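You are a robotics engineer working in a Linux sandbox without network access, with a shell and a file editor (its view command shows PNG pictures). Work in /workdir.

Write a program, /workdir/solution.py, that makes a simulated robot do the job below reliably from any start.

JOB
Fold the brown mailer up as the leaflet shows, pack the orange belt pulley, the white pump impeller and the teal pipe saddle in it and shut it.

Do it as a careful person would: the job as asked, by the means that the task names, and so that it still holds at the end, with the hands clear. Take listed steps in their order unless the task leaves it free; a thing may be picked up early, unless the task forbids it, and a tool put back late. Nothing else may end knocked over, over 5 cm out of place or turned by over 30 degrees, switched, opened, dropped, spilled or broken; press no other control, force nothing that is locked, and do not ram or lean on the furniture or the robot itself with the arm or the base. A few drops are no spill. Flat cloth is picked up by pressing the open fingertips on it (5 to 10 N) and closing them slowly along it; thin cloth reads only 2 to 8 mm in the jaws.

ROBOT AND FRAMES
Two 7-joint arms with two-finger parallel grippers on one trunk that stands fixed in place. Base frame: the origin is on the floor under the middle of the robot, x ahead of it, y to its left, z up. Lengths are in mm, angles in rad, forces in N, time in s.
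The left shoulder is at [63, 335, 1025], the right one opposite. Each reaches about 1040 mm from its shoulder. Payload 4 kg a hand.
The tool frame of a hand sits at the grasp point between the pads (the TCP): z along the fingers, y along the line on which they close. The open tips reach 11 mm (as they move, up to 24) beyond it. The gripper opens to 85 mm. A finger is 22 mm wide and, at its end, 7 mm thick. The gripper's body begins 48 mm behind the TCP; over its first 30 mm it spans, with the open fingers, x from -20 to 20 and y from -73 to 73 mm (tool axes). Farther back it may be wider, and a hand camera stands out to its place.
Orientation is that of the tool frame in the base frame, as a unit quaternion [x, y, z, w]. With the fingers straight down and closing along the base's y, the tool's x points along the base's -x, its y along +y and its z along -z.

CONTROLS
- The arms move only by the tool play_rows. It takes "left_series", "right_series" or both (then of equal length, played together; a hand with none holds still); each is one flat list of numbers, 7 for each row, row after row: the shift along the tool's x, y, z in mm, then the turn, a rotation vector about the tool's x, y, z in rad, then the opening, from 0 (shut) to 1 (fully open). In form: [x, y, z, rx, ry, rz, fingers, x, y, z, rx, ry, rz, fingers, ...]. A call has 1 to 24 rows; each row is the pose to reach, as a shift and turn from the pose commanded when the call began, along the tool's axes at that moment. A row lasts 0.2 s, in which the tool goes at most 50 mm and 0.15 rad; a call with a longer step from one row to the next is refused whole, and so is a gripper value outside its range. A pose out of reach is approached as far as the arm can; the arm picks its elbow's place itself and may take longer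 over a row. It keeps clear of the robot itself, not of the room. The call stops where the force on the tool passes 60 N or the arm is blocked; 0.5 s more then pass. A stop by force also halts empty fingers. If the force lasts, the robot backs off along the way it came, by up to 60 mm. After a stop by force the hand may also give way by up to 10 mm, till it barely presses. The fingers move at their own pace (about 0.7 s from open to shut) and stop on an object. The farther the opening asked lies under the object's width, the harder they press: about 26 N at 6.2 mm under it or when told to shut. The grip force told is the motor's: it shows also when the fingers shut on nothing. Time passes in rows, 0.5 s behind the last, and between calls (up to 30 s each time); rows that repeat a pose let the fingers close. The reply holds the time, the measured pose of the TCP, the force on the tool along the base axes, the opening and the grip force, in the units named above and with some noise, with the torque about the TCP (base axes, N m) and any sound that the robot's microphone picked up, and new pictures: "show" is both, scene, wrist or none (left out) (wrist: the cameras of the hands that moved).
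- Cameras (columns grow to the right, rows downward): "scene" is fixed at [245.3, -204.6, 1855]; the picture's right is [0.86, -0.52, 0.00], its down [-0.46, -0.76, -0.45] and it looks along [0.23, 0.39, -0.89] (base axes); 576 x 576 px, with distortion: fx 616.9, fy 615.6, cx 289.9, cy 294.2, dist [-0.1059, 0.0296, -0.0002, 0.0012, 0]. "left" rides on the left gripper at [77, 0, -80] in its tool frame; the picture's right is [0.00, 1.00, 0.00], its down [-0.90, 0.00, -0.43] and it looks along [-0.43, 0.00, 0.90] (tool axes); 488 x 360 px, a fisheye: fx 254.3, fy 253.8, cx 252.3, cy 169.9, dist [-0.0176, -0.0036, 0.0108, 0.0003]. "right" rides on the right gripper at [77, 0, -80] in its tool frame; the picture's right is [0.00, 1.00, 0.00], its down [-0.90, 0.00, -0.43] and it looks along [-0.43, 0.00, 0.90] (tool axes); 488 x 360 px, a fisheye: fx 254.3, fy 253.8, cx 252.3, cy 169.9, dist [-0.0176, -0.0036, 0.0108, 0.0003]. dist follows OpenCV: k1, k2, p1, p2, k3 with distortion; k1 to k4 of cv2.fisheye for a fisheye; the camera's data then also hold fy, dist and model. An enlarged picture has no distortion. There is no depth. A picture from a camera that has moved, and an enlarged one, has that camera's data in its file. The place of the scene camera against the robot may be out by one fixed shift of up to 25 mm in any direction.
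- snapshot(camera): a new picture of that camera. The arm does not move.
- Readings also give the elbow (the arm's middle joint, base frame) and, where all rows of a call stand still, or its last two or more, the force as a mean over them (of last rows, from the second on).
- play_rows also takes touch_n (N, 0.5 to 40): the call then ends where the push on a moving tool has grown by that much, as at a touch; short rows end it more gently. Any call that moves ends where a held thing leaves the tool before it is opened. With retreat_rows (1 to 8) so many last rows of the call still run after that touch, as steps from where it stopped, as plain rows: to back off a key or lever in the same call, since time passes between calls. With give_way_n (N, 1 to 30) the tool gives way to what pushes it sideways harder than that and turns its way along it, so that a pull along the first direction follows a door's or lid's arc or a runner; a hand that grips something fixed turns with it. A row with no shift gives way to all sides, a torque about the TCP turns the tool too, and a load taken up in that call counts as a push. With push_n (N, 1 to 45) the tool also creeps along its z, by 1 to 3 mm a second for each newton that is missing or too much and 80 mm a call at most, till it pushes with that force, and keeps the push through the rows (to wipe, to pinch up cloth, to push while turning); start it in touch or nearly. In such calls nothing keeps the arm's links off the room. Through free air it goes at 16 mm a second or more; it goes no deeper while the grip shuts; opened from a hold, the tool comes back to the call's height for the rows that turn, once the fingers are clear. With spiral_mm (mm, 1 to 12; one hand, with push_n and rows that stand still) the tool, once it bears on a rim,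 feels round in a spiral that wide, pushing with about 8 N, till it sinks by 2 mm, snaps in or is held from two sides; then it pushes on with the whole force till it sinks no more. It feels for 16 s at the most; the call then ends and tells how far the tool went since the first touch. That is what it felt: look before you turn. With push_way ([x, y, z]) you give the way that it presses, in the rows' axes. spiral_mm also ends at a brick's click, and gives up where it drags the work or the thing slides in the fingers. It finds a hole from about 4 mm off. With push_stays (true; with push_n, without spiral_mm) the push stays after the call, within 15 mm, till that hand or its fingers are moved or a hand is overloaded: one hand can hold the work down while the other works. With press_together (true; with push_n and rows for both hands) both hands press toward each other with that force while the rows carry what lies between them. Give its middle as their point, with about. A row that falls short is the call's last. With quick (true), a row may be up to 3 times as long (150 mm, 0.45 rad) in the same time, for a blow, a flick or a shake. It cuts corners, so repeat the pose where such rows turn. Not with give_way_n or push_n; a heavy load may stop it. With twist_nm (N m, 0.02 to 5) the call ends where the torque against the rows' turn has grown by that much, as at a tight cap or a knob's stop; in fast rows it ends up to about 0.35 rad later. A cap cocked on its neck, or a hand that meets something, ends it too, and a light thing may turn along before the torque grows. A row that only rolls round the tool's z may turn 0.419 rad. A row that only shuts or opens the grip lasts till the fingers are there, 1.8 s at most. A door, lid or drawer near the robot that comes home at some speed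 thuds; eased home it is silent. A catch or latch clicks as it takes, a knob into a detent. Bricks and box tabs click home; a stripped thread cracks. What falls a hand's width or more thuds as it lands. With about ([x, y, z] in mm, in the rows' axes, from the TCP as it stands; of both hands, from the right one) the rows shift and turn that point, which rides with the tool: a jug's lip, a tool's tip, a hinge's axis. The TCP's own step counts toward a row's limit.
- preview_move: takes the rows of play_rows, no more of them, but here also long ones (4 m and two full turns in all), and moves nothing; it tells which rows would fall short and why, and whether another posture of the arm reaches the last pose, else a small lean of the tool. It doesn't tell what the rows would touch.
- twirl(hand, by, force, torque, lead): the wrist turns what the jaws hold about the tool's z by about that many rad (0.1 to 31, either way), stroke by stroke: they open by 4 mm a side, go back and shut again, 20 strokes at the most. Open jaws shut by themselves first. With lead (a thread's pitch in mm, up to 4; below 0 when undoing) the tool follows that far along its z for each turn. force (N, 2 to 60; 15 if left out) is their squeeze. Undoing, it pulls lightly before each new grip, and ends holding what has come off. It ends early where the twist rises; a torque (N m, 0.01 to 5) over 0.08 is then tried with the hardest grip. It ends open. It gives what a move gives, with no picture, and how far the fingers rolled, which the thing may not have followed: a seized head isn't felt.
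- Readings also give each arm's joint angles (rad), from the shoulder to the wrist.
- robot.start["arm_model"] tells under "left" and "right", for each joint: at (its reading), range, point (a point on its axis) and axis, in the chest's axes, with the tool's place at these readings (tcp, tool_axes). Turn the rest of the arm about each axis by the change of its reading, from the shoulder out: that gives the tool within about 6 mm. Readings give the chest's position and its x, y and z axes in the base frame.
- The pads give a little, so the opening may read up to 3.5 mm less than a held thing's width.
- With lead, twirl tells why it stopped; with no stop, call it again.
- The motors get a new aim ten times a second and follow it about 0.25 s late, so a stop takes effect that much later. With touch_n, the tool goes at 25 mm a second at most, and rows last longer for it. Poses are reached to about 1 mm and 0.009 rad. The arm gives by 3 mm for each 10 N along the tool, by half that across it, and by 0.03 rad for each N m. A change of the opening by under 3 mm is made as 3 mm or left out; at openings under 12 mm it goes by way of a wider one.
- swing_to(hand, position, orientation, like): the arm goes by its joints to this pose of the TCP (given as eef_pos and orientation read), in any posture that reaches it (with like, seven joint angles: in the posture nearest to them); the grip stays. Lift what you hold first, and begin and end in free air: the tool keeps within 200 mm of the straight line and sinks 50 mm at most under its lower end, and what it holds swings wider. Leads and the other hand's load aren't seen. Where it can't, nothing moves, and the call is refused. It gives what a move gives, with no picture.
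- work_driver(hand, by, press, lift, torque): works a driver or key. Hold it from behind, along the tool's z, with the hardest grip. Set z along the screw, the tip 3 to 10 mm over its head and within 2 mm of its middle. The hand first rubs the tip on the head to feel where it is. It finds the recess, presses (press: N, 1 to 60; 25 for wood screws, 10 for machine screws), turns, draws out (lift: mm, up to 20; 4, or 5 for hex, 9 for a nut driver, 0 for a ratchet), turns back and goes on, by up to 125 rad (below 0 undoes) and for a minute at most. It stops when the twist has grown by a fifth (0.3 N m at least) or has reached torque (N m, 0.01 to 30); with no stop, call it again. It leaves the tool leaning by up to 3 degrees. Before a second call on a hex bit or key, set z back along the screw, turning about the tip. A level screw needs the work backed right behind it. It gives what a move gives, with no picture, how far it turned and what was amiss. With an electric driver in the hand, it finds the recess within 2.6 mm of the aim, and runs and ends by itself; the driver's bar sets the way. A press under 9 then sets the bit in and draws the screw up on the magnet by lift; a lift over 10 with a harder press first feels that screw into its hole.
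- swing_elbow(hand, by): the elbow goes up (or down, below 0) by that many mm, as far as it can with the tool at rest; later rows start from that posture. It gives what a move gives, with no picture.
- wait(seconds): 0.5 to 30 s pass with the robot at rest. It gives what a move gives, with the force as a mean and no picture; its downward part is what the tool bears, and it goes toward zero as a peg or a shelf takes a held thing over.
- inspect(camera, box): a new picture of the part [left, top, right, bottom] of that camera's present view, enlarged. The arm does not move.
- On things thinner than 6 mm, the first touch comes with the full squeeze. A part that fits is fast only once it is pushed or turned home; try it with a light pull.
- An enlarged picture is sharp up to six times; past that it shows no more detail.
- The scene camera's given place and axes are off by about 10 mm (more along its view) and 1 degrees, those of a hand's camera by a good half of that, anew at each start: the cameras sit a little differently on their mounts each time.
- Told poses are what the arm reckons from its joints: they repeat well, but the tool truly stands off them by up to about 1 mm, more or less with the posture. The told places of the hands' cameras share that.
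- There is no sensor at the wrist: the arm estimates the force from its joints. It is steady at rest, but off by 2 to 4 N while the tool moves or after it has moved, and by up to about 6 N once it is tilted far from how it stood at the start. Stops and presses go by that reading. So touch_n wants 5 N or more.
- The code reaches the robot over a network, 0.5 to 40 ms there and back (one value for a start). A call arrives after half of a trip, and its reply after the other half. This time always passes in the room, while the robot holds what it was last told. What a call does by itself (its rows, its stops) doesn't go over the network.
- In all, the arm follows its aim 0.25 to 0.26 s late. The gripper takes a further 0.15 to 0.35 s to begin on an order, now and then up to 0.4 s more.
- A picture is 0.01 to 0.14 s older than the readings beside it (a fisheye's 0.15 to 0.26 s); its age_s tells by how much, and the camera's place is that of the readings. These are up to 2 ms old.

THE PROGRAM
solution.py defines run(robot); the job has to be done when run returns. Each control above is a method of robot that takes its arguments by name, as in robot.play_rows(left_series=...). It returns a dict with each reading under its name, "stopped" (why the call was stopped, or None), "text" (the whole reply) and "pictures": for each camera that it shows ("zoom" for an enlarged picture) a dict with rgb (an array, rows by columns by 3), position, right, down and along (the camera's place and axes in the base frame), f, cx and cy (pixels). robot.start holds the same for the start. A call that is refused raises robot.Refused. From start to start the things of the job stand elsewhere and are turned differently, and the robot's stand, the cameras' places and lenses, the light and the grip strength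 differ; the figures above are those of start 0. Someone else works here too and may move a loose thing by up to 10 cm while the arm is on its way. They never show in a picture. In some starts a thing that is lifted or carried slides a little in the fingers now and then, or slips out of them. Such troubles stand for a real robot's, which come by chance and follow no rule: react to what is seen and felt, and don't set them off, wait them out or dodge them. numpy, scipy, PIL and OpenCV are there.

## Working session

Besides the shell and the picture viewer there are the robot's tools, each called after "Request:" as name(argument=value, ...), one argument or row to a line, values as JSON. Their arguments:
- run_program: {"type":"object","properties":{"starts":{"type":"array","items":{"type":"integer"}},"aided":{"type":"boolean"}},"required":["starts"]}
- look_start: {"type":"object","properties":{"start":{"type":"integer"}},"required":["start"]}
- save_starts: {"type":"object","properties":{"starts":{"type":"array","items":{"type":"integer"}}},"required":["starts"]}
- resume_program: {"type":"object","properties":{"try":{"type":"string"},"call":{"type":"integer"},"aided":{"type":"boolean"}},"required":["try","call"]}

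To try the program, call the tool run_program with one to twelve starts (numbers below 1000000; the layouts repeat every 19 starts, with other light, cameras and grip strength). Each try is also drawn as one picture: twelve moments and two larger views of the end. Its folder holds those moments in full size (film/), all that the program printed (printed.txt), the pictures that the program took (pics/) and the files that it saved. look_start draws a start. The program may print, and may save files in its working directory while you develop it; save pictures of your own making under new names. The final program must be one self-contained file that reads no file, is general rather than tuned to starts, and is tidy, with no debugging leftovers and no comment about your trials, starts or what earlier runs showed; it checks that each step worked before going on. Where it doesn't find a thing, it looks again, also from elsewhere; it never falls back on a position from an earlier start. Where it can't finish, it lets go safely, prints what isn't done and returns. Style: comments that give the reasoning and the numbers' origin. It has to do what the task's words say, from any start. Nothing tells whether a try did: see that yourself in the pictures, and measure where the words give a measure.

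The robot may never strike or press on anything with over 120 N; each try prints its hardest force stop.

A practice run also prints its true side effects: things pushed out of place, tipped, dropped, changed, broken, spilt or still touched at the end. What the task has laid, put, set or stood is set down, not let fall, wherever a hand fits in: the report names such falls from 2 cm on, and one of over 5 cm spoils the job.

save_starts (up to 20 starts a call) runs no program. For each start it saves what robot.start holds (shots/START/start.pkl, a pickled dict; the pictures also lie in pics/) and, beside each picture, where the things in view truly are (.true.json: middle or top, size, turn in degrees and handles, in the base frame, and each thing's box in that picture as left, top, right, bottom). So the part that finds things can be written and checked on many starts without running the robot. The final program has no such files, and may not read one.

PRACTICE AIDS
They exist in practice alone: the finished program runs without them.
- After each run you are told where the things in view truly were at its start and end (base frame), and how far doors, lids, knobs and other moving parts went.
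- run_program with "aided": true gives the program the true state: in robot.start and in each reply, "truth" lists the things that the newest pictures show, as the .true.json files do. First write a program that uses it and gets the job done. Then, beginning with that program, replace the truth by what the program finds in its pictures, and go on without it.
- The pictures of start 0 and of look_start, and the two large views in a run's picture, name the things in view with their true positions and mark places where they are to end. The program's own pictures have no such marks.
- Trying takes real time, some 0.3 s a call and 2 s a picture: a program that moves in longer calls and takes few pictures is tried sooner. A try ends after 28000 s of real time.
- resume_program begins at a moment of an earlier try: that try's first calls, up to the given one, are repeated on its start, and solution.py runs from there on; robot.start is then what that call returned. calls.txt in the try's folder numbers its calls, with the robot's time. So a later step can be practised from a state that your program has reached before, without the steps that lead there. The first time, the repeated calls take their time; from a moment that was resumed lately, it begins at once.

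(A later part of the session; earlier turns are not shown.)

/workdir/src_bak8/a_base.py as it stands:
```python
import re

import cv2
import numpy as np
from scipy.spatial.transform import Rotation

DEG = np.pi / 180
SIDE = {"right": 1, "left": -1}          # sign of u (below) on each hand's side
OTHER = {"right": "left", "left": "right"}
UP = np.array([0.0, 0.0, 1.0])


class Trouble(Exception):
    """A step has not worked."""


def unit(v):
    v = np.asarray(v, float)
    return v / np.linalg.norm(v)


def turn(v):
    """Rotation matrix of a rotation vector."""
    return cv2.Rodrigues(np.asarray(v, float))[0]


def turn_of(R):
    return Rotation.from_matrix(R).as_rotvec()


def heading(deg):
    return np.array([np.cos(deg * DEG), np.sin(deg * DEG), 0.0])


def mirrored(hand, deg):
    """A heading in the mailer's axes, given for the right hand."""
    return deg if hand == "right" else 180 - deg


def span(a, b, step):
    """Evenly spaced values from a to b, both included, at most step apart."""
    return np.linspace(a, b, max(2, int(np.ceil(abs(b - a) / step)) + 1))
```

View /workdir/pics/v.png

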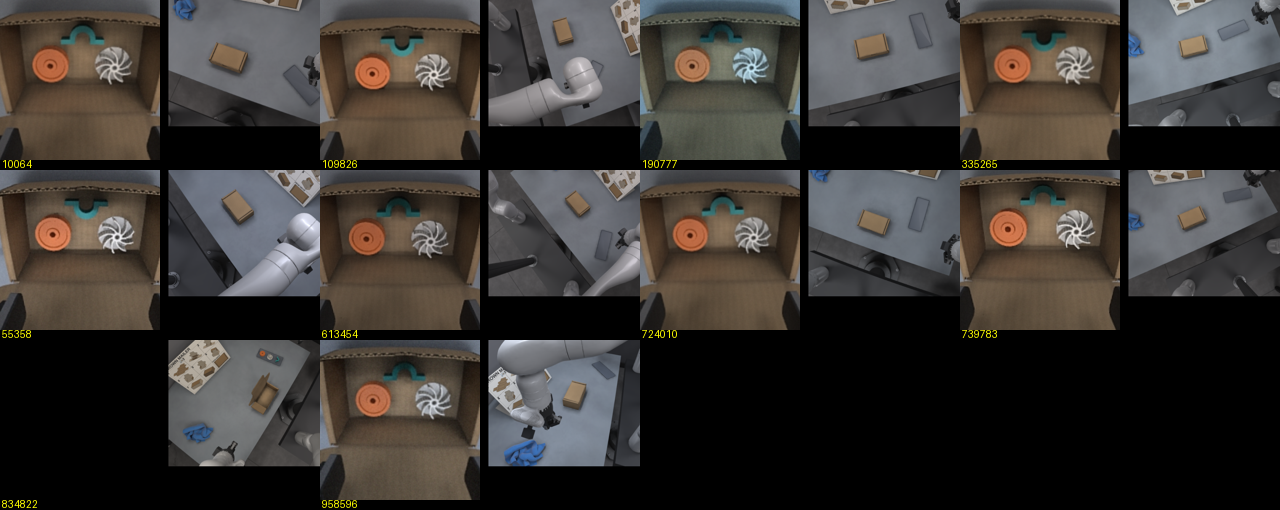

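```bash
cd /workdir && cat src/a_base.py src/b_mailer.py src/c_arms.py
```

```text
"""Fold a roll-end mailer from its flat blank, pack three parts in it and shut it.

The program keeps a model of the mailer: its place and the angle of every crease. The hands'
cameras bring it up to date before each fold, by fitting its silhouette to the card that they see,
and every pose of a hand is worked out from it. The scene camera is not used, as its place is known
too roughly for 3 mm card. Card springs back by nearly half, so each crease is bent well past its
final angle, while the other hand holds the mailer.

Lengths are in mm, and angles in degrees unless they are a joint's.
"""
import re
from functools import partial

import cv2
import numpy as np
from scipy.spatial.transform import Rotation

DEG = np.pi / 180
SIDE = {"right": 1, "left": -1}          # sign of u (below) on each hand's side
OTHER = {"right": "left", "left": "right"}
UP = np.array([0.0, 0.0, 1.0])


class Trouble(Exception):
    """A step has not worked."""


def unit(v):
    v = np.asarray(v, float)
    return v / np.linalg.norm(v)


def turn(v):
    """Rotation matrix of a rotation vector."""
    return cv2.Rodrigues(np.asarray(v, float))[0]


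def turn_of(R):
    return Rotation.from_matrix(R).as_rotvec()


def heading(deg):
    return np.array([np.cos(deg * DEG), np.sin(deg * DEG), 0.0])


def mirrored(hand, deg):
    """A heading in the mailer's axes, given for the right hand."""
    return deg if hand == "right" else 180 - deg


def span(a, b, step):
    """Evenly spaced values from a to b, both included, at most step apart."""
    return np.linspace(a, b, max(2, int(np.ceil(abs(b - a) / step)) + 1))


# ---------------------------------------------------------------- the mailer
# Its own axes: u along the long side, v toward the lid, z up from the table,
# with the origin under the middle of the floor panel. All sizes were measured
# on the flat blank.

CARD = 3.0
FLOOR_U, FLOOR_V = 88.3, 51.5            # creases round the floor
WALL = 68.0                              # crease to crease, all four walls
EAR_U, WING_U = 85.0, 77.0               # creases of the ears and the lid's wings
TOP_U, INNER_U = FLOOR_U + WALL, FLOOR_U + WALL + 7.0
LID_V, TUCK_V = FLOOR_V + WALL, 219.0


def both_sides(half):
    return half + [(-u, v) for u, v in half[::-1]]


def cut_panels():
    """name: (parent, point on the crease, its axis, outline on the flat blank)."""
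    panels = {
        "floor": (None, None, None, both_sides([(FLOOR_U, -FLOOR_V), (FLOOR_U, FLOOR_V)])),
        "front": ("floor", (0, -FLOOR_V), (-1, 0), both_sides([(86.5, -LID_V), (86.5, -FLOOR_V)])),
        "back": ("floor", (0, FLOOR_V), (1, 0), both_sides([(86.5, FLOOR_V), (86.5, LID_V)])),
        "lid": ("back", (0, LID_V), (1, 0), both_sides([(78.5, LID_V), (78.5, TUCK_V)])),
        "tuck": ("lid", (0, TUCK_V), (1, 0), both_sides(
            [(73.5, TUCK_V), (73.5, 259), (70.5, 270), (62.5, 278), (51.5, 281)])),
    }
    ear = [(EAR_U, 53.5), (131, 53.5), (135, 57), (135, 100), (110, 115.5), (EAR_U, 116.5)]
    flaps = [
        ("front ear", "front", EAR_U, [(u, -v) for u, v in ear[::-1]]),
        ("back ear", "back", EAR_U, ear),
        ("wing", "lid", WING_U, [(WING_U, 121), (86, 121.5), (100, 125.5), (113, 134),
                                 (126, 147), (138.5, 163.5), (138.5, 191), (WING_U, 213)]),
        ("outer", "floor", FLOOR_U, [(FLOOR_U, -52.5), (TOP_U, -52.5), (TOP_U, 52.5), (FLOOR_U, 52.5)]),
        ("top", "outer", TOP_U, [(TOP_U, -48), (INNER_U, -48), (INNER_U, 48), (TOP_U, 48)]),
        ("inner", "top", INNER_U, [(INNER_U, -48), (231, -45), (231, 45), (INNER_U, 48)]),
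    ]
    for hand, s in SIDE.items():
        for name, parent, at, outline in flaps:
            if parent in ("outer", "top"):
                parent = f"{hand} {parent}"
            panels[f"{hand} {name}"] = (parent, (s * at, 0), (0, -s),
                                        [(s * u, v) for u, v in outline[::s]])
    return panels


PANELS = cut_panels()
CREASES = [name for name in PANELS if name != "floor"]
RIM = np.array([(*point, 0.0) for *_, outline in PANELS.values()
                for a, b in zip(outline, outline[1:] + outline[:1]) for point in np.linspace(a, b, 4)])


class Mailer:
    """Where the mailer lies, and the angle of each crease (degrees from flat)."""

    def __init__(self, origin, yaw, angles=None):
        self.origin = np.array(origin, float)
        self.yaw = float(yaw)
        self.angles = dict.fromkeys(CREASES, 0.0)
        self.angles.update(angles or {})
        self.axes = turn(UP * self.yaw * DEG)
        self.frames = {"floor": (self.axes, self.at(0, 0, CARD / 2))}

    def bent(self, angles):
        return Mailer(self.origin, self.yaw, {**self.angles, **angles})

    def moved(self, shift, yaw=0.0):
        return Mailer(self.origin + shift, self.yaw + yaw, self.angles)

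    def at(self, u, v, z):
        return self.origin + self.axes @ np.array([u, v, z], float)

    def local(self, point):
        return (point - self.origin) @ self.axes

    def between(self, goal, k):
        return self.moved((goal.origin - self.origin) * k, (goal.yaw - self.yaw) * k)

    def frame(self, name):
        """Turn and shift that take flat (u, v, height over the card's middle) to the base frame."""
        if name not in self.frames:
            parent, point, axis, _ = PANELS[name]
            R, t = self.frame(parent)
            fold = turn(np.array([*axis, 0.0]) * self.angles[name] * DEG)
            point = np.array([*point, 0.0])
            self.frames[name] = R @ fold, t + R @ (point - fold @ point)
        return self.frames[name]

    def on(self, name, u, v, height=0.0):
        R, t = self.frame(name)
        return t + R @ np.array([u, v, height], float)

    def outline(self, name, height=0.0):
        R, t = self.frame(name)
        return np.array([(u, v, height) for u, v in PANELS[name][3]]) @ R.T + t

    def corners(self):
        """The corners of each panel, on both of its faces."""
        return [np.vstack([self.outline(name, h * CARD / 2) for h in (1, -1)]) for name in PANELS]

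    def clearance(self, balls):
        """The least distance from some balls to the panels' rims."""
        outlines = [self.outline(name) for name in PANELS]
        rims = np.vstack([np.linspace(o, np.roll(o, 1, axis=0), 9).reshape(-1, 3) for o in outlines])
        return np.min(np.linalg.norm(rims[:, None] - balls[:, :3], axis=2) - balls[:, 3])

    def attitude(self, lean, toward, camera):
        """As attitude(), with the headings counted from u."""
        return attitude(lean, toward + self.yaw, camera + self.yaw)

    def pose(self, point, lean=0, toward=0, camera=90, gap=0):
        return Pose(self.at(*point), self.attitude(lean, toward, camera), gap)

    def behind(self, name, u, v, axes):
        """The pose of a shut hand that touches the back of a panel at (u, v). The tip's edge or
        corner that stands out most does the touching."""
        normal = self.frame(name)[0][:, 2]
        facing, half = normal @ axes[:, :2], np.array([FINGER_X, FINGER_Y])
        contact = axes[:, :2] @ (np.clip(4 * facing, -1, 1) * half)
        contact += normal * (np.abs(facing) @ half - contact @ normal)
        return Pose(self.on(name, u, v, -CARD / 2) - contact, axes)


# ------------------------------------------------------------------ the arms

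FINGER_X, FINGER_Y = 11.0, 6.6           # half width and thickness of a fingertip
OPEN = 85.0
FINGERS_DOWN = np.diag([1.0, -1.0, -1.0])


def finger_reach(gap):
    """How far the tips stand beyond the TCP: they swing on 57.5 mm links, from 11 (open) to 24."""
    return np.sqrt(57.5 ** 2 - (gap / 2 - 5.5) ** 2) - 33.2


def attitude(lean, toward, camera):
    """Tool axes of a hand that leans from upright by lean toward a heading; camera is the
    heading of its camera before it leans (degrees)."""
    return turn(heading(toward + 90) * lean * DEG) @ turn(UP * camera * DEG) @ FINGERS_DOWN


class Pose:
    """A hand's pose: the point between its fingertips' ends, its axes and the jaws' gap."""

    def __init__(self, tip, axes, gap=0.0):
        self.tip, self.axes, self.gap = np.array(tip, float), axes, float(gap)

    @property
    def tcp(self):
        return self.tip - self.axes[:, 2] * finger_reach(self.gap)

    def moved(self, shift):
        return Pose(self.tip + shift, self.axes, self.gap)

    def back(self, distance):
        return self.moved(-distance * self.axes[:, 2])

    def jaws(self, gap):
        return Pose(self.tip, self.axes, gap)

    def raised(self, z):
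        return self.moved(UP * max(0.0, z - self.tip[2]))

    def upright(self):
        axis = np.cross(UP, self.axes[:, 2])
        lean = np.arccos(np.clip(-self.axes[2, 2], -1, 1))
        return Pose(self.tip, turn(axis / np.sinc(lean / np.pi)) @ self.axes, self.gap)

    def hinged(self, point, axis, deg):
        R = turn(axis * deg * DEG)
        return Pose(point + R @ (self.tip - point), R @ self.axes, self.gap)

    def riding(self, mailer, goal):
        """The same hold on a mailer that has gone to goal."""
        return self.hinged(mailer.origin, UP, goal.yaw - mailer.yaw).moved(goal.origin - mailer.origin)


def gaze(eye, target, camera):
    """The pose of an open hand whose camera, at eye, has target a little above the picture's
    middle, where the fingers do not hide it."""
    axes = attitude(0, 0, camera)
    ray, wanted = axes @ [-np.sin(16 * DEG), 0, np.cos(16 * DEG)], unit(target - eye)
    axis = np.cross(ray, wanted)
    axes = turn(axis * np.arccos(ray @ wanted) / np.linalg.norm(axis)) @ axes
    return Pose(eye + axes @ [-77, 0, 80 + finger_reach(OPEN)], axes, OPEN)


def hand_balls(pose):
    """Rows of x, y, z, radius: balls that cover a hand, with some room for a camera's error."""
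    half, tip = pose.gap / 2, finger_reach(pose.gap)
    balls = [(0, 0, -75, 36), (83, 0, -92, 28), (55, 0, -165, 55)]
    balls += [(0, 0, z, 52) for z in range(-125, -330, -40)]
    for s in (1, -1):
        balls += [(0, s * (half + 3), tip - back, 15) for back in (6, 18, 30)]
        balls += [(0, s * (half + 16), tip - 50, 23), (0, s * (half / 2 + 28), -62, 27)]
    balls = np.array(balls, float)
    return np.c_[balls[:, :3] @ pose.axes.T + pose.tcp, balls[:, 3]]


class Chain:
    """Kinematics of one arm, from the model that the robot gives."""

    def __init__(self, start, hand):
        model = start["arm_model"][hand]
        chest, at = np.array(start["chest axes"]).T, np.array(start["chest position"])
        self.side = SIDE[hand]
        self.zero, self.stops = np.array(model["at"]), np.array(model["range"])[:, 1]
        self.points = np.array(model["point"]) @ chest.T + at
        self.axes = np.array([unit(chest @ a) for a in model["axis"]])
        self.tcp = chest @ model["tcp"] + at
        self.tool = Rotation.from_matrix(chest @ np.array(model["tool_axes"]).T).as_matrix()

    def wrist(self, pose):
        return pose.tcp - np.linalg.norm(self.tcp - self.points[5]) * pose.axes[:, 2]

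    def slack(self, pose):
        """How far the wrist is inside its range, 250 to 730 mm from the shoulder."""
        return 240 - abs(np.linalg.norm(self.wrist(pose) - self.points[1]) - 490)

    def roll(self, pose):
        """The camera's heading, counted from the line out from the shoulder. The wrist's stop lies
        near 180 degrees."""
        out, camera = pose.tip - self.points[1], pose.axes[:, 0]
        return np.arctan2(np.cross(out, camera)[2], out[:2] @ camera[:2]) / DEG

    def rolling(self, start, goal):
        """A way that turns the hand about the upright without passing that stop."""
        roll = (self.roll(start) - self.roll(goal)) * DEG
        return [Pose(goal.tip + (start.tip - goal.tip) * k, turn(UP * roll * k) @ goal.axes, goal.gap)
                for k in (2 / 3, 1 / 3, 0)]

    def posture(self, pose, swivel):
        """Joint angles for a pose, with the elbow swivelled outward from the top by so many
        degrees. Each pair of joints points one link: upper arm, forearm, hand."""
        shoulder, elbow, wrist = self.points[1::2]
        upper, fore = np.linalg.norm(elbow - shoulder), np.linalg.norm(wrist - elbow)
        reach = self.wrist(pose) - shoulder
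        distance, line = np.linalg.norm(reach), unit(reach)
        along = min(upper, (distance ** 2 + upper ** 2 - fore ** 2) / (2 * distance))
        aside = turn(line * self.side * swivel * DEG) @ unit(UP - line * line[2])
        first = line * along + aside * np.sqrt(upper ** 2 - along ** 2)
        links = [(self.axes[2] * (self.axes[2] @ (elbow - shoulder)), first),
                 (self.axes[4] * (self.axes[4] @ (wrist - elbow)), reach - first),
                 (self.tool[:, 2], pose.axes[:, 2])]
        links = [link for link in links for _ in range(2)] + [(self.tool[:, 0], pose.axes[:, 0])]
        R, turns = np.eye(3), []
        for axis, (link, goal) in zip(self.axes, links):
            a, b = np.cross(axis, link), np.cross(axis, R.T @ goal)
            turns.append(np.arctan2(axis @ np.cross(a, b), a @ b))
            R = R @ turn(axis * turns[-1])
        return (self.zero + turns + np.pi) % (2 * np.pi) - np.pi

    def margin(self, joints, poses):
        """How near the joints come to their stops (rad) if the hand goes on through these poses
        by the least joint motion, as it does in rows. A low elbow counts as a stop, too."""
        least, poses = np.inf, list(poses)
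        for _ in range(600):
            R, t, points, axes = np.eye(3), np.zeros(3), [], []
            for point, axis, angle in zip(self.points, self.axes, joints - self.zero):
                points.append(R @ point + t)
                axes.append(R @ axis)
                R = R @ turn(axis * angle)
                t = points[-1] - R @ point
            least = min(least, *np.delete(self.stops - np.abs(joints), 3), (points[3][2] - 900) / 200)
            tcp = R @ self.tcp + t
            error = np.r_[(poses[0].tcp - tcp) / 300, turn_of(poses[0].axes @ (R @ self.tool).T)]
            if np.linalg.norm(error) < 0.03:
                poses.pop(0)
            if not poses or least < -0.3:
                break
            slopes = np.hstack([np.cross(axes, tcp - points) / 300, axes]).T
            joints = joints + slopes.T @ np.linalg.solve(slopes @ slopes.T + 1e-4 * np.eye(6),
                                                         error * min(1, 0.07 / np.linalg.norm(error)))
        return least

    def postures(self, poses):
        """Postures for the first pose, those first that suit the way through the others."""
        tight = []
        for swivel in (25, 45, 10, 65, -5, 85, -20, -35):
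            joints = self.posture(poses[0], swivel)
            margin = self.margin(joints, poses)
            if margin > 0.45:
                yield joints
            else:
                tight.append((margin, joints))
        yield from (joints for _, joints in sorted(tight, key=lambda pair: -pair[0]))


class Hands:
    """Moves both hands through poses given in the base frame."""

    def __init__(self, robot):
        self.robot = robot
        self.now = robot.start
        self.chains = {hand: Chain(robot.start, hand) for hand in SIDE}
        self.aim, self.clicks = {}, 0
        for hand in SIDE:
            self.take_reading(hand, self.now[f"{hand}_grip_width"])

    def call(self, control, **arguments):
        reply = getattr(self.robot, control)(**arguments)
        if "left_eef_pos" in reply:
            self.now = reply
            self.clicks += "heard: click" in reply["text"]
        return reply

    def measured(self, hand, gap=None):
        axes = Rotation.from_quat(self.now[f"{hand}_orientation"]).as_matrix()
        gap = min(OPEN, self.now[f"{hand}_grip_width"]) if gap is None else gap
        return Pose(self.now[f"{hand}_eef_pos"] + axes[:, 2] * finger_reach(gap), axes, gap)

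    def take_reading(self, hand, gap):
        self.aim[hand] = self.measured(hand, min(gap, OPEN))

    def rows_through(self, ways, step):
        """Poses 0.2 s apart along the ways, which the hands follow in step with each other."""
        rows = {hand: [] for hand in ways}
        last = {hand: self.aim[hand] for hand in ways}
        for i in range(max(map(len, ways.values()))):
            goal = {hand: way[min(i, len(way) - 1)] for hand, way in ways.items()}
            twist = {hand: turn_of(last[hand].axes.T @ goal[hand].axes) for hand in ways}
            n = int(np.ceil(max(max(np.linalg.norm(goal[h].tip - last[h].tip) / step,
                                    np.linalg.norm(twist[h]) / 0.13,
                                    abs(goal[h].gap - last[h].gap) / 20, 0.5) for h in ways)))
            for hand in ways:
                a, b = last[hand], goal[hand]
                rows[hand] += [Pose(a.tip + (b.tip - a.tip) * k, a.axes @ turn(twist[hand] * k),
                                    a.gap + (b.gap - a.gap) * k) for k in np.arange(1, n + 1) / n]
            last = goal
        return rows

    def go(self, ways, step=30.0, loose=False, roughly=False, **options):
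        """Follow ways ({hand: [poses]}) at step mm a row. True if a touch ended the move.
        Loose moves fold card between open jaws, where it may come and go as it likes.
        Rough ones are in free air, and may end where the arm reaches no farther."""
        rows = self.rows_through(ways, step)
        while any(rows.values()):
            series = {}
            for hand, poses in rows.items():
                base = self.aim[hand]
                series[f"{hand}_series"] = [
                    float(x) for p in poses[:24]
                    for x in (*base.axes.T @ (p.tcp - base.tcp), *turn_of(base.axes.T @ p.axes),
                              p.gap / OPEN)]
            reply = self.call("play_rows", **series, **options)
            stopped = reply["stopped"] or "".join(
                line for line in reply["text"].split("\n") if "out of reach" in line)
            if not stopped:
                self.aim.update({hand: poses[:24][-1] for hand, poses in rows.items()})
                rows = {hand: poses[24:] for hand, poses in rows.items()}
                continue
            row = re.search(r"row (\d+)", stopped)
            done = min(int(row.group(1)) if row else 1, *map(len, rows.values()))
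            # A stop sets the aim of both hands to where they are, so an idle hand has to press anew.
            left = {hand: rows[hand][done - 1:] if hand in rows else [self.aim[hand]] for hand in SIDE}
            for hand, poses in left.items():
                self.take_reading(hand, poses[0].gap)
            if "touch_n" in options and "as much as was asked" in stopped:
                return True
            if roughly and "out of reach" in stopped:
                return False
            if not (loose and "left the tool" in stopped):
                raise Trouble(stopped)
            rows = self.rows_through(left, step)
        return False

    def move(self, hand, *poses, **options):
        return self.go({hand: list(poses)}, **options)

    def jaws(self, hand, gap, **options):
        """Open or shut with the tips at rest. The fingers begin up to 0.75 s late."""
        self.move(hand, *[self.aim[hand].jaws(gap)] * 4, **options)

    def width(self, hand):
        return self.now[f"{hand}_grip_width"]

    def holds_card(self, hand, thickness=CARD):
        """The pads give a little, and a flap that lies aslant keeps them apart."""
        return 0.6 * thickness - 0.3 < self.width(hand) < thickness + 4

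    def wait(self, seconds):
        self.call("wait", seconds=seconds)

    def swing(self, hand, pose, *later):
        """Go to a pose by the joints. Rows alone let a joint drift into its stop, so each piece
        of work begins in a posture that suits its later poses."""
        def swung(joints):
            try:
                return self.call("swing_to", hand=hand, position=pose.tcp.tolist(), like=joints.tolist(),
                                 orientation=Rotation.from_matrix(pose.axes).as_quat().tolist())
            except self.robot.Refused as refusal:
                print(f"The {hand} arm tries another posture: {refusal}")
                return None

        postures = self.chains[hand].postures([pose, *later])
        best = next(postures)
        if not swung(best) and any(map(swung, postures)):
            swung(best)                  # from another posture there may be a way to it
        self.take_reading(hand, self.aim[hand].gap)
        self.move(hand, pose)

    def balls(self):
        """Balls that cover both hands and forearms."""
        balls = []
        for hand in SIDE:
            pose = self.measured(hand)
            forearm = np.linspace(self.chains[hand].wrist(pose), self.now[f"{hand}_elbow"], 6)
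            balls += [hand_balls(pose), np.c_[forearm, [70] * 6]]
        return np.vstack(balls)
```

```bash
cd /workdir && cat src/f_job.py src/g_walls.py
```

```text
# ------------------------------------------------------------------- the job

SQUARE = -90.0                           # the mailer is worked on with its lid away from the robot
NEAREST_RIM = 184.0                      # x; any nearer, the robot's base leaves the hand no room at the rim
FIRST_GRIP = 65.0                        # angle at which the front wall is first taken
WALK = 138.0, 118.0                      # the floor's and the front wall's angle as the back crease is set


class Job:
    def __init__(self, robot):
        self.hands = Hands(robot)
        self.cameras = {hand: Camera() for hand in SIDE}
        self.box = self.room = self.edge = None
        self.bench = None                # where the mailer is put for packing and closing
        self.taken_from = None           # the grip on the part that is being carried

    # ---- getting about and looking

    def station(self, hand, axes=attitude(0, 0, 0), gap=OPEN):
        """A place out at the hand's own side of the mailer and higher than it, where the arm may
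        swing. A hand that leans outward stays nearer."""
        out = np.array([0.0, -SIDE[hand], 0.0])
        tip = self.box.origin + out * (380 + 120 * axes[:, 2] @ out) + UP * 290
        tip[0] = np.clip(tip[0], 400, 470)
        return Pose(tip, axes, gap)

    def retire(self, hand):
        pose = self.hands.aim[hand].upright()
        self.hands.move(hand, self.station(hand, pose.axes, pose.gap), step=40, roughly=True)

    def ready(self, hand, *poses):
        """Turn a hand at its station for work that runs through these poses, and back."""
        self.retire(hand)
        start, end = (self.station(hand, pose.axes, pose.gap) for pose in (poses[0], poses[-1].upright()))
        self.hands.swing(hand, start, *poses, end)

    def view(self, hand, camera):
        """From here a hand sees the whole mailer, at a slant that shows how its flaps stand."""
        return self.box.pose((0, 10, 45), 42, mirrored(hand, 0), camera).back(235)

    def peek(self, hand, camera, poses, creases=()):
        """Get ready for work at the hand's own side, and stop on the way in for a look."""
        self.ready(hand, self.view(hand, camera), *poses)
        self.hands.move(hand, self.view(hand, camera), step=40)
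        self.look(hand, creases=creases)

    def until_folded(self, hand, creases, least, yielding):
        """Repeat a loop's body till its creases are seen to have kept at least so many degrees.
        The yielding ones may have shifted on the way."""
        for _ in range(3):
            yield
            self.hands.move(hand, self.view(hand, 90), step=40)
            pictures = self.look(hand, creases=yielding + creases)
            self.box = search_angles(pictures, self.box, creases)
            st('kept '+err(self))
            if min(self.box.angles[name] for name in creases) > least:
                return
        raise Trouble(f"the {' or the '.join(creases)} does not stay folded")

    def slack(self, hand, *poses):
        return min(self.hands.chains[hand].slack(pose) for pose in poses)

    def photo(self, hand):
        self.hands.wait(0.5)             # a picture may be a quarter of a second old
        shot = self.hands.call("snapshot", camera=hand)["pictures"][hand]
        balls = self.hands.balls()
        if self.taken_from:
            balls = np.vstack([balls, [*self.hands.aim["right"].tip, 32]])
        return Picture(shot, self.cameras[hand], balls)

    def look(self, *hands, creases=()):
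        """Bring the model up to date with what these hands see. If it does not match, search
        wider, and then again from farther off."""
        for farther in (0, 90):
            if farther:
                self.hands.go({hand: [self.hands.aim[hand].back(farther)] for hand in hands})
            pictures = [self.photo(hand) for hand in hands]
            box = self.box
            for wide in (False, True):
                if wide:
                    box = search_pose(pictures, self.box, 120, (-24, -12, 0, 12, 24))
                    box = search_angles(pictures, fit(pictures, box, levels=(6,)), creases)
                box = fit(pictures, box, creases)
                LOOK(self,pictures,box,wide,farther)
                if np.mean([agreement(picture, box) for picture in pictures]) > 0.75:
                    self.box = box
                    return pictures
        raise Trouble("the mailer does not look as it should")

    def survey(self):
        """Find the blank, the table's height and edge and the free room, and calibrate the cameras."""
        hands, cameras = self.hands, list(self.cameras.values())
        for height in (440, 520, 480):
            for hand, s in SIDE.items():
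                spot = np.array([480, 70 - s * 220, USUAL_TABLE])
                hands.swing(hand, gaze(spot + [-40, -s * 80, height], spot, 0))
            wide = [self.photo(hand) for hand in SIDE]
            self.box = fit(wide, find_blank(wide), height=True)
            if max(agreement(picture, self.box) for picture in wide) < 0.3:
                continue
            near = self.look_round()
            self.box = fit(near, self.box, height=True, cameras=cameras)
            if min(agreement(picture, self.box) for picture in near) > 0.7:
                break
            for camera in cameras:       # the blank has not lain still
                camera.mount = np.zeros(6)
        else:
            raise Trouble("the flat mailer was not found")
        self.box = self.box.moved(UP * (self.feel_table() - self.box.origin[2]))
        self.box = fit(near, self.box, cameras=cameras, levels=(3, 1))
        self.edge = front_edge(wide + near, self.box)
        self.room = Room(wide + near, self.box, self.edge)

    def look_round(self):
        """Seen with the hand turned three ways, the blank shows how each camera is mounted."""
        pictures, middle = [], self.box.at(0, 50, 0)
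        for hand, s in SIDE.items():
            self.hands.swing(OTHER[hand], self.station(OTHER[hand]))
            home = unit((self.hands.chains[hand].points[1] - middle) * [1, 1, 0])
            for camera in (0, -s * 65, s * 85):
                for nearer in range(40, 300, 20):
                    pose = gaze(middle + UP * 350 + home * nearer + heading(camera) * 30, middle, camera)
                    if self.slack(hand, pose) > 30:
                        break
                self.hands.swing(hand, pose)
                pictures.append(self.photo(hand))
        return pictures

    def feel_table(self):
        """The pictures give the table's height only to 5 mm; a touch on the floor panel does better."""
        spot = Pose(self.box.origin, attitude(0, 0, 0))
        self.hands.swing("left", spot.back(150))
        self.hands.move("left", spot.back(20))
        if not self.hands.move("left", spot.back(-12), step=2, touch_n=6):
            raise Trouble("the table was not felt")
        height = self.hands.measured("left").tip[2] - CARD
        self.hands.move("left", spot.back(150))
        return height

    # ---- finding room

    def crowding(self, way, points=RIM):
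        """How much points of the mailer lack of 15 mm of room on a way, and of 25 at its end."""
        room = [self.room.clearance(points @ box.axes.T + box.origin) for box in way]
        return 4 * max(15 - min(room), 0) + 2 * max(25 - room[-1], 0)

    def want(self, poses):
        """How much the arms lack of an easy reach to these poses ({hand: [poses]})."""
        least = np.array([self.slack(hand, *poses[hand]) for hand in poses])
        return np.sum(0.2 * np.maximum(50 - least, 0) + 3 * np.maximum(15 - least, 0))

    def square_at(self, x, y):
        return Mailer([x, y, self.box.origin[2]], SQUARE, self.box.angles)

    # ---- the front wall
    # Flat card gives no hold, so the blank is slid until its front wall stands 24 mm over the
    # table's edge, where a finger gets under it.

    @staticmethod
    def cage(box, spots, wider=0.0, z=-1.5):
        """Shut fingertips in two cut-outs of the blank. They have to bear on the table, or the
        card would slip under them."""
        poses = {}
        for hand, (u, v) in spots.items():
            aside = np.sign(v) * wider * (abs(v) < 100)
            poses[hand] = box.pose((SIDE[hand] * (u + wider), v + aside, z))
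        return poses

    def plan_drag(self):
        """The cut-outs and the way to the edge that leave most room to the blank and the arms. The
        notches hold it best; the corners beside the ears are nearer, but leave 4 degrees of play."""
        notch, front, rear = (123.5, 124.5), (143.6, -65.5), (143.6, 65.5)
        plans = []
        for y in range(100, 320, 20):
            goal = self.square_at(self.edge + LID_V - 24, y)
            later = self.want({"right": [self.front_grip(goal)], "left": [self.floor_hold(goal)]})
            for bulge in ((0, 0), (0, 40), (0, 80), (0, -40), (-30, 0), (30, 0), (-30, 60), (30, 60)):
                way = [self.box.between(goal, k).moved(np.array([*bulge, 0]) * np.sin(np.pi * k))
                       for k in np.linspace(0, 1, 11)]
                drawback = later + self.crowding(way[1:]) + 0.03 * (abs(y - 170) + np.hypot(*bulge))
                for rank, spots in enumerate(({"right": notch, "left": notch}, {"right": front, "left": rear})):
                    cages = [self.cage(box, spots, 12, z) for box in way[::2] for z in (0, 170)]
                    off_table = max(self.edge + 15 - pose.tip[0] for cage in cages for pose in cage.values())
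                    want = self.want({hand: [cage[hand] for cage in cages] for hand in SIDE})
                    plans.append((drawback + want + 2 * max(off_table, 0) + 14 * rank, spots, way))
        return min(plans, key=lambda plan: plan[0])[1:]

    def bring_to_edge(self):
        hands = self.hands
        spots, way = self.plan_drag()
        for hand in SIDE:
            self.ready(hand, *[self.cage(box, spots)[hand] for box in way[::5]])
        for _ in range(5):
            hands.go({hand: [pose] for hand, pose in self.cage(self.box, spots, 12, 170).items()}, step=40)
            planned = self.box
            self.look(*SIDE)
            overhang = self.edge - self.box.at(38, -LID_V, 0)[0]
            if 16 < overhang < min(45, self.edge - NEAREST_RIM) and abs(self.box.yaw - SQUARE) < 5:
                return
            spots, way = self.plan_drag()
            if np.linalg.norm(self.box.origin - planned.origin) > 15:
                continue                 # it has been moved: look again from the new place
            hands.go({hand: [pose.back(170), pose.back(15)]
                      for hand, pose in self.cage(self.box, spots, 12).items()}, step=40)
            cages = [self.cage(self.box, spots, 12)] + [self.cage(box, spots) for box in way]
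            cages.append(self.cage(way[-1], spots, 8, 0))
            hands.go({hand: [cage[hand] for cage in cages] for hand in SIDE}, step=9)
            self.box = way[-1]
        raise Trouble("the blank was not brought to the table's edge")

    @staticmethod
    def along_front(box, angle, aslant):
        """Axes of a hand whose jaws fit a front wall at this angle. It slants to the right in
        the wall's plane, and its camera is on the left."""
        return turn(box.axes[:, 0] * (90 - angle) * DEG) @ box.attitude(aslant, 0, 180)

    def front_grip(self, box):
        return Pose(box.bent({"front": FIRST_GRIP}).on("front", 38, 32 - LID_V),
                    self.along_front(box, FIRST_GRIP, 19))

    @staticmethod
    def floor_hold(box):
        return box.pose((-30, 10, CARD), 8, 135)

    def raise_front_wall(self):
        """The left hand presses the floor down; the right lifts the wall on one finger and takes
        it. True if it is in the jaws."""
        hands, box = self.hands, self.box
        axes, hold = self.front_grip(box).axes, self.floor_hold(box)
        across = box.bent({"front": FIRST_GRIP}).frame("front")[0][:, 2]

        def under(angle, deep, gap):
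            rim = box.bent({"front": angle}).on("front", 38, -LID_V, -CARD / 2)
            return Pose(rim + np.cross(across, box.axes[:, 0]) * deep + across * gap / 2, axes, gap)

        # The finger draws out a little as it lifts, so that friction helps and does not jam the rim.
        # It starts no deeper than 20 mm, as the arm keeps 6 mm over the top of the robot's own base.
        lifting = [under(*stage) for stage in np.linspace((0, 20, 82), (FIRST_GRIP, 15, 22), 12)]
        later = self.place_for_back_wall()
        self.ready("right", lifting[0], *[self.walked(later, self.front_grip(later), *angles)
                                        for angles in ((0, FIRST_GRIP), (70, 92), WALK, (0, 90))])
        hands.move("left", hold.back(60), hold.back(8))
        hands.move("left", hold.moved(-8 * UP), step=5)
        start = lifting[0].moved(-7 * box.axes[:, 1])
        hands.move("right", start.back(40).raised(box.origin[2] + 110), start.back(40), step=40)
        hands.move("right", start, step=8, roughly=True)
        hands.move("right", *lifting, under(FIRST_GRIP, 32, 16), step=8)
        hands.move("right", self.front_grip(box), step=3)
        hands.jaws("right", 0)
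        hands.move("left", hold.back(30), box.pose((-150, 60, 170), 25, 170))
        held = hands.holds_card("right")
        if held:
            self.box = box.bent({"front": FIRST_GRIP})
        else:
            self.let_go("right")
        self.look("left", creases=["front"])
        return held

    def take_front_wall(self):
        for _ in range(3):
            self.bring_to_edge()
            if self.raise_front_wall():
                return
        raise Trouble("the front wall is not in the jaws")

    # ---- the back wall

    def carry(self, hand, goal):
        """Slide the mailer over the table by the wall that the hand holds."""
        grip = self.hands.aim[hand]
        self.hands.move(hand, *[grip.riding(self.box, self.box.between(goal, k)) for k in (0.5, 1)], step=12)
        self.box = goal

    @staticmethod
    def walked(box, grip, floor, wall):
        """The grip on the front wall, with the floor turned up about the back crease and the
        wall at an angle to the table."""
        axis = -box.axes[:, 0]
        grip = grip.hinged(box.at(0, -FLOOR_V, CARD / 2), axis, wall - floor - FIRST_GRIP)
        return grip.hinged(box.at(0, FLOOR_V, CARD / 2), axis, floor)

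    @staticmethod
    def tuck_hold(box):
        return box.pose((-35, 240, CARD), 25, 170)

    def find_place(self, places, poses, points=RIM):
        """The best of some places (x, y, drawback) to slide the mailer to, for the poses that the
        hands will need there."""
        def drawback(place):
            goal = self.square_at(*place[:2])
            way = [self.box.between(goal, k) for k in (0.25, 0.5, 0.75, 1)]
            return place[2] + self.crowding(way, points) + self.want(poses(goal))

        return self.square_at(*min(places, key=drawback)[:2])

    def place_for_back_wall(self):
        """Near enough for the right arm, but with the back crease still on the table."""
        def poses(box):
            grip = self.front_grip(box)
            return {"right": [grip, self.walked(box, grip, *WALK)], "left": [self.tuck_hold(box)]}

        nearest = max(300, self.edge - 10)
        return self.find_place([(nearest + x, self.box.origin[1] + y, 0.02 * abs(x - 30) + 0.03 * abs(y))
                                for x in range(0, 100, 15) for y in range(-100, 101, 20)], poses)

    def fold_back_wall(self):
        """No finger gets under the back wall, so it is held down and the floor is turned over
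        it. A crease keeps 0.55 of its bend, and at 140 degrees the ears meet the sides."""
        hands, (top, slant) = self.hands, WALK
        self.carry("right", self.place_for_back_wall())
        box, grip, hold = self.box, hands.aim["right"], self.tuck_hold(self.box)
        hands.move("left", hold.back(100), hold.back(10))
        hands.move("left", hold.moved(-7 * UP), step=5)
        hands.move("right", *[self.walked(box, grip, a, np.interp(a, [0, top], [FIRST_GRIP, slant]))
                              for a in span(0, top, 6)], step=10)
        st('walk')
        hands.wait(5)
        # The left hand lets go once the floor is well past upright, and cannot tip back again.
        back = [self.walked(box, grip, a, np.interp(a, [0, 68, 92], [91, 102, slant])) for a in range(132, -1, -6)]
        hands.move("right", *back[:11], step=10)
        st('back')
        hands.move("left", hold.back(30), hold.back(30).moved(box.axes @ [-200, 0, 100]))
        hands.move("right", *back[11:], step=10)
        self.box = box.bent({"front": 90, "back": 70})
```

```bash
cd /workdir && cat src/h_sides.py src/k_run.py
```

```text
    # ---- the ears and the sides
    # One hand holds the front wall upright, and the mailer with it; the other folds at its own side.

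    def make_room_for_sides(self):
        swept = np.vstack([RIM[np.abs(RIM[:, 1]) < 55],
                           [(s * u, v, 0) for s in (1, -1) for u, v in ((270, 15), (270, -15), (100, 170))]])

        def poses(box):
            ends = {hand: [box.pose((s * 60, 0, 25), 12, -90), box.pose((s * 262, 0, 12), 55, mirrored(hand, 0))]
                    for hand, s in SIDE.items()}
            ends["right"].append(self.lowered(box, self.upright_grip(box, "right"))[-1])
            return ends

        self.carry("right", self.find_place(
            [(x, y, 0.1 * abs(x - 450) + 0.03 * abs(y - 160))
             for x in range(405, 500, 15) for y in range(60, 340, 10)], poses, swept))

    @staticmethod
    def behind_back_wall(box, hand, angle):
        """The finger comes in from the side, under the lid, and moves to the middle as the wall
        goes over, where its push does not twist the mailer."""
        u, height, lean, toward = (np.interp(angle, [92, 135], ends)
                                   for ends in ([66, 10], [50, 61], [55, 30], [22, 70]))
        return box.bent({"back": angle}).behind(
            "back", SIDE[hand] * u, FLOOR_V + height, box.attitude(lean, mirrored(hand, toward), 90))

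    @staticmethod
    def lowered(box, grip):
        """The way of a hand that takes the upright front wall down to 50 degrees."""
        return [grip.hinged(box.at(0, -FLOOR_V, CARD / 2), box.axes[:, 0], a) for a in span(0, 40, 8)]

    def overbend_back_wall(self):
        """To stand upright later, the wall has to go past 150 degrees once. That bends its ears
        back and takes about 25 N, for which the arm gives by 15 degrees."""
        hands = self.hands

        def pushed(first, last):
            return [self.behind_back_wall(self.box, "left", a) for a in span(first, last, 8)]

        self.peek("left", 90, pushed(50, 170) + pushed(170, 60), ["back"])
        if self.box.angles["back"] < 45:
            raise Trouble("the back wall has not come up")
        lowered = self.lowered(self.box, hands.aim["right"])
        start = pushed(self.box.angles["back"] - 14, 90)[0]
        hands.go({"right": lowered, "left": [start.moved(self.box.axes @ [-90, 20, 0])]})
        hands.move("left", start, step=25)
        hands.move("left", *pushed(self.box.angles["back"] - 14, 170), step=8)
        hands.wait(6)
        st('overbent')
        # The ears now stand back, so the hand leaves behind them.
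        hands.move("left", *pushed(170, 70), step=8)
        st('released')
        behind = hands.aim["left"].moved(self.box.axes @ [0, 30, -15])
        hands.go({"right": lowered[::-1], "left": [behind, behind.moved(self.box.axes @ [-110, 0, 0])]}, step=25)
        self.box = self.box.bent({"back": 76, "lid": -6, "left back ear": -18, "right back ear": -18})

    @staticmethod
    def upright_grip(box, hand):
        """Slanted outward, to leave the middle to the other hand. Both cameras are on the left,
        far from the wrists' stops."""
        u, aslant = (32, 28) if hand == "right" else (-49, 27)
        return box.pose((u, -FLOOR_V, 41), aslant, mirrored(hand, 0), 180)

    def hand_over(self, hand):
        """The front wall would spring back, so the other hand lets go only when this one holds."""
        hands, other = self.hands, OTHER[hand]
        grip = self.upright_grip(self.box, hand).jaws(32)
        self.ready(hand, grip)
        hands.move(hand, grip.back(110), step=40)
        hands.move(hand, grip, step=15)
        hands.jaws(hand, 0)
        if not hands.holds_card(hand):
            raise Trouble("the front wall is not in the jaws")
        self.let_go(other)

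    def let_go(self, hand):
        self.hands.jaws(hand, max(30, self.hands.width(hand)), loose=True)
        self.hands.move(hand, self.hands.aim[hand].back(110), loose=True)
        self.retire(hand)

    def fold_ears(self, hand):
        """Each ear is pushed round to 160 degrees and springs back to about 92."""
        hands, s = self.hands, SIDE[hand]
        walls = {f"{hand} front ear": -FLOOR_V - 14, f"{hand} back ear": FLOOR_V + 14}

        def pushing(name, angle):
            return self.box.bent({name: angle}).behind(
                name, s * (EAR_U + 38), walls[name], self.box.attitude(55, mirrored(hand, 0), 90))

        self.peek(hand, 90, [pushing(name, a) for name in walls for a in (-20, 160, 65)],
                  ["back", "lid", f"{hand} back ear"])
        st('peek '+err(self))
        aside = self.box.axes @ [s * 48, 0, 15]
        for _ in self.until_folded(hand, list(walls), 60, ["back", "lid"]):
            for name in walls:
                first = min(self.box.angles[name], 20) - 20
                hands.move(hand, pushing(name, first).moved(aside), step=40)
                hands.move(hand, *[pushing(name, a) for a in span(first, 160, 10)], step=10)
                hands.wait(4)
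                hands.move(hand, *[pushing(name, a) for a in span(160, 65, 10)],
                           pushing(name, 65).moved(aside), step=10)
                self.box = self.box.bent({name: 91})

    def nudge_back_wall(self, hand):
        """Friction holds a crease anywhere within 7 degrees of its rest. The back wall is set to the
        upper end, or its ear would prop up the side wall's top."""
        hands, aside = self.hands, self.box.axes @ [SIDE[hand] * 90, 10, 0]
        way = [self.behind_back_wall(self.box, hand, a) for a in span(60, 92, 8)]
        hands.move(hand, self.box.pose((SIDE[hand] * 180, 10, 50), 55, mirrored(hand, 0), 90),
                   way[0].moved(aside), way[0], step=25)
        hands.move(hand, *way, step=6)
        st('nudged')
        hands.wait(2)
        hands.move(hand, *way[:1:-1], step=4)
        hands.move(hand, way[2].moved(aside), step=25)
        self.box = self.box.bent({"back": 86})

    def side_axes(self, hand, lean):
        """Leaning outward, or else 12 degrees to the front to clear the lid."""
        forward = turn(self.box.axes[:, 0] * np.interp(lean, [0, 55], [12, 0]) * DEG)
        return forward @ self.box.attitude(lean, mirrored(hand, 0), -90)

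    def finger(self, hand, u, z, lean, gap=0.0):
        """The pose with the outer finger's end at (u, z), halfway along the hand's side."""
        inward = self.box.axes @ [-SIDE[hand] * np.cos(lean * DEG), 0, np.sin(lean * DEG)]
        return Pose(self.box.at(SIDE[hand] * u, 0, z) + inward * gap / 2, self.side_axes(hand, lean), gap)

    def curl_side(self, hand):
        """An open finger would be folded in by the stiff new creases, so the shut tip breaks them first."""
        hands, s, holder = self.hands, SIDE[hand], OTHER[hand]
        outer, top, inner = (f"{hand} {name}" for name in ("outer", "top", "inner"))

        def finger(*place):
            return self.finger(hand, *place)

        def curling(a, b, c, r, lean):
            return self.box.bent({outer: a, top: b, inner: c}).behind(
                inner, s * (INNER_U + r), 0, self.side_axes(hand, lean))

        self.peek(hand, -90, [finger(262, 12, 55), finger(47, 109, 55), finger(45, 40, 15), finger(47, 109, 55),
                              finger(150, 50, 55), finger(70, 76, 50), finger(62, 40, 0), finger(84, 14, 0)],
                  ["back", "lid"])
        st('peek '+err(self))
        box, grip = self.box, hands.aim[holder]

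        def rolled(angle):
            return grip.hinged(box.at(-s * FLOOR_U, 0, CARD / 2), -s * box.axes[:, 1], angle)

        # The holder rolls the mailer a little, so that a finger gets under the side. At this lean
        # the knuckle stays 30 mm over the table, clear of the parts.
        hands.go({hand: [finger(262, 90, 45), finger(258, 20, 50)], holder: [grip, rolled(12)]}, step=35)
        st('rolled')
        hands.move(hand, finger(214, 20, 50), step=15)
        hands.go({hand: [finger(210, 35, 55), curling(20, 12, 10, 50, 55)], holder: [rolled(6), grip]}, step=8)
        curl = [(35, 15, 12, 49, 55), (50, 19, 15, 48, 55), (70, 24, 19, 46, 55), (90, 30, 24, 45, 55),
                (90, 50, 40, 44, 40), (90, 65, 52, 44, 25), (90, 80, 62, 44, 15)]
        hands.move(hand, *[curling(*stage) for stage in curl], step=11)
        st('curled')
        hands.wait(3)
        hands.move(hand, *[curling(*stage) for stage in (curl[-2], curl[-3], (75, 40, 35, 44, 55))], step=17)

    def lock_side(self, hand):
        """Roll the side over the ears and send its tab home. True if it clicked."""
        hands, s, clicks = self.hands, SIDE[hand], self.hands.clicks

        def finger(*place):
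            return self.finger(hand, *place)

        def raising(angle, r, gap, lean):
            point = self.box.bent({f"{hand} outer": angle}).on(f"{hand} outer", s * (FLOOR_U + r), 0, -2.7)
            u, _, z = self.box.local(point)
            return finger(s * u, z, lean, gap)

        hands.move(hand, finger(130, 125, 55), finger(185, 125, 55), raising(28, 120, 64, 55), step=17)
        # The outer finger stands the wall up; the inner one comes down on the flap and draws it in.
        hands.move(hand, *[raising(*stage) for stage in (
            (30, 80, 70, 55), (35, 52, 70, 55), (50, 50, 70, 55), (65, 50, 70, 55), (75, 48, 70, 50),
            (85, 48, 70, 50), (91, 48, 70, 50), (91, 44, 64, 25), (91, 38, 56, 0))], step=8, loose=True)
        st('l0')
        # The tab rubs over the floor on its way to the slot, and jams unless pushed from close by.
        hands.move(hand, *[finger(91, z, 0, gap) for gap, z in (
            (50, 33), (44, 27), (44, 23), (37, 18), (31, 14), (31, 13), (26, 13), (22, 13), (18, 13), (14, 13))],
            step=6, loose=True)
        for _ in range(4):
            hands.move(hand, finger(90, 14, 0, 14), loose=True)
            hands.move(hand, *[finger(90, 14, 0, 10).jaws(0)] * 6, loose=True)
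            st('shut')
            if hands.width(hand) < 12:
                break
            hands.jaws(hand, hands.width(hand) + 4, loose=True)
        hands.jaws(hand, 30, loose=True)
        hands.move(hand, hands.aim[hand].back(90), loose=True)
        above = Pose(self.box.at(s * 84, -5, 100), self.side_axes(hand, 0))
        hands.move(hand, above, above, above, above.moved(-22 * UP), loose=True)
        hands.move(hand, *[above.moved(-38 * UP)] * 2, step=3, loose=True)
        st('pressed')
        hands.move(hand, above.moved(30 * UP), loose=True)
        return hands.clicks > clicks

    def fold_side(self, hand):
        self.curl_side(hand)
        if not any(self.lock_side(hand) for _ in range(3)):
            raise Trouble(f"the {hand} side wall's tab did not click")
        self.box = self.box.bent({f"{hand} outer": 90, f"{hand} top": 93, f"{hand} inner": 87, "back": 89})

    @staticmethod
    def side_grip(box, hand):
        """Leaning forward, clear of the lid's wing."""
        return box.pose((SIDE[hand] * 85, -15, 46), 25, -90, -90)

    def take_side(self, hand):
        hands = self.hands
        for _ in range(3):
            self.peek(hand, -90, [self.side_grip(self.box, hand)], ["lid"])
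            grip = self.side_grip(self.box, hand).jaws(34)
            hands.move(hand, grip.back(90), grip.back(45))
            if not hands.move(hand, grip, step=5, touch_n=15):
                hands.jaws(hand, 0)
            if hands.holds_card(hand, INNER_U - TOP_U + CARD):
                return
            self.let_go(hand)
        raise Trouble("the side wall is not in the jaws")

    # ---- the whole job, in the leaflet's order

    def fold_front_and_back(self):
        self.take_front_wall()
        self.fold_back_wall()
        self.make_room_for_sides()
        self.overbend_back_wall()

    def fold_all_ears(self):
        self.fold_ears("left")
        self.hand_over("left")
        self.fold_ears("right")

    def fold_sides(self):
        self.nudge_back_wall("right")
        self.fold_side("right")
        self.take_side("right")
        self.let_go("left")
        self.fold_side("left")
        self.make_room_for_packing()

    def fold_flaps(self):
        self.retire("right")
        self.take_side("left")
        self.back_to_bench()
        self.bend_tuck()
        self.fold_wing("right")
        self.take_side("right")
        self.let_go("left")
        self.fold_wing("left")

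    def close(self):
        self.press_left_wall()
        self.let_go("right")
        self.shut_lid()
        for hand in SIDE:
            self.retire(hand)

    def give_up(self):
        for hand in SIDE if self.box else ():
            try:
                if hand == "right" and self.taken_from:
                    self.empty_hand()
                self.let_go(hand)
            except (Trouble, self.hands.robot.Refused) as trouble:
                print(f"The {hand} hand could not get right away: {trouble}")


def run(robot):
    job = Job(robot)
    steps = [("find the mailer", job.survey),
             ("fold up its front and back", job.fold_front_and_back),
             ("fold in its ears", job.fold_all_ears),
             ("roll over and lock its sides", job.fold_sides),
             *[(f"pack the {name}", partial(job.pack, name)) for name in PARTS],
             ("fold its tuck and wings", job.fold_flaps),
             ("shut it", job.close)]
    for n, (_, step) in enumerate(steps):
        try:
            step()
        except Exception as trouble:     # whatever has gone wrong, the hands have to let go
            print(f"Stopped: {trouble}. Not done: {'; '.join(what for what, _ in steps[n:])}.")
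            job.give_up()
            return
    print("The mailer is folded, packed and shut.")
```

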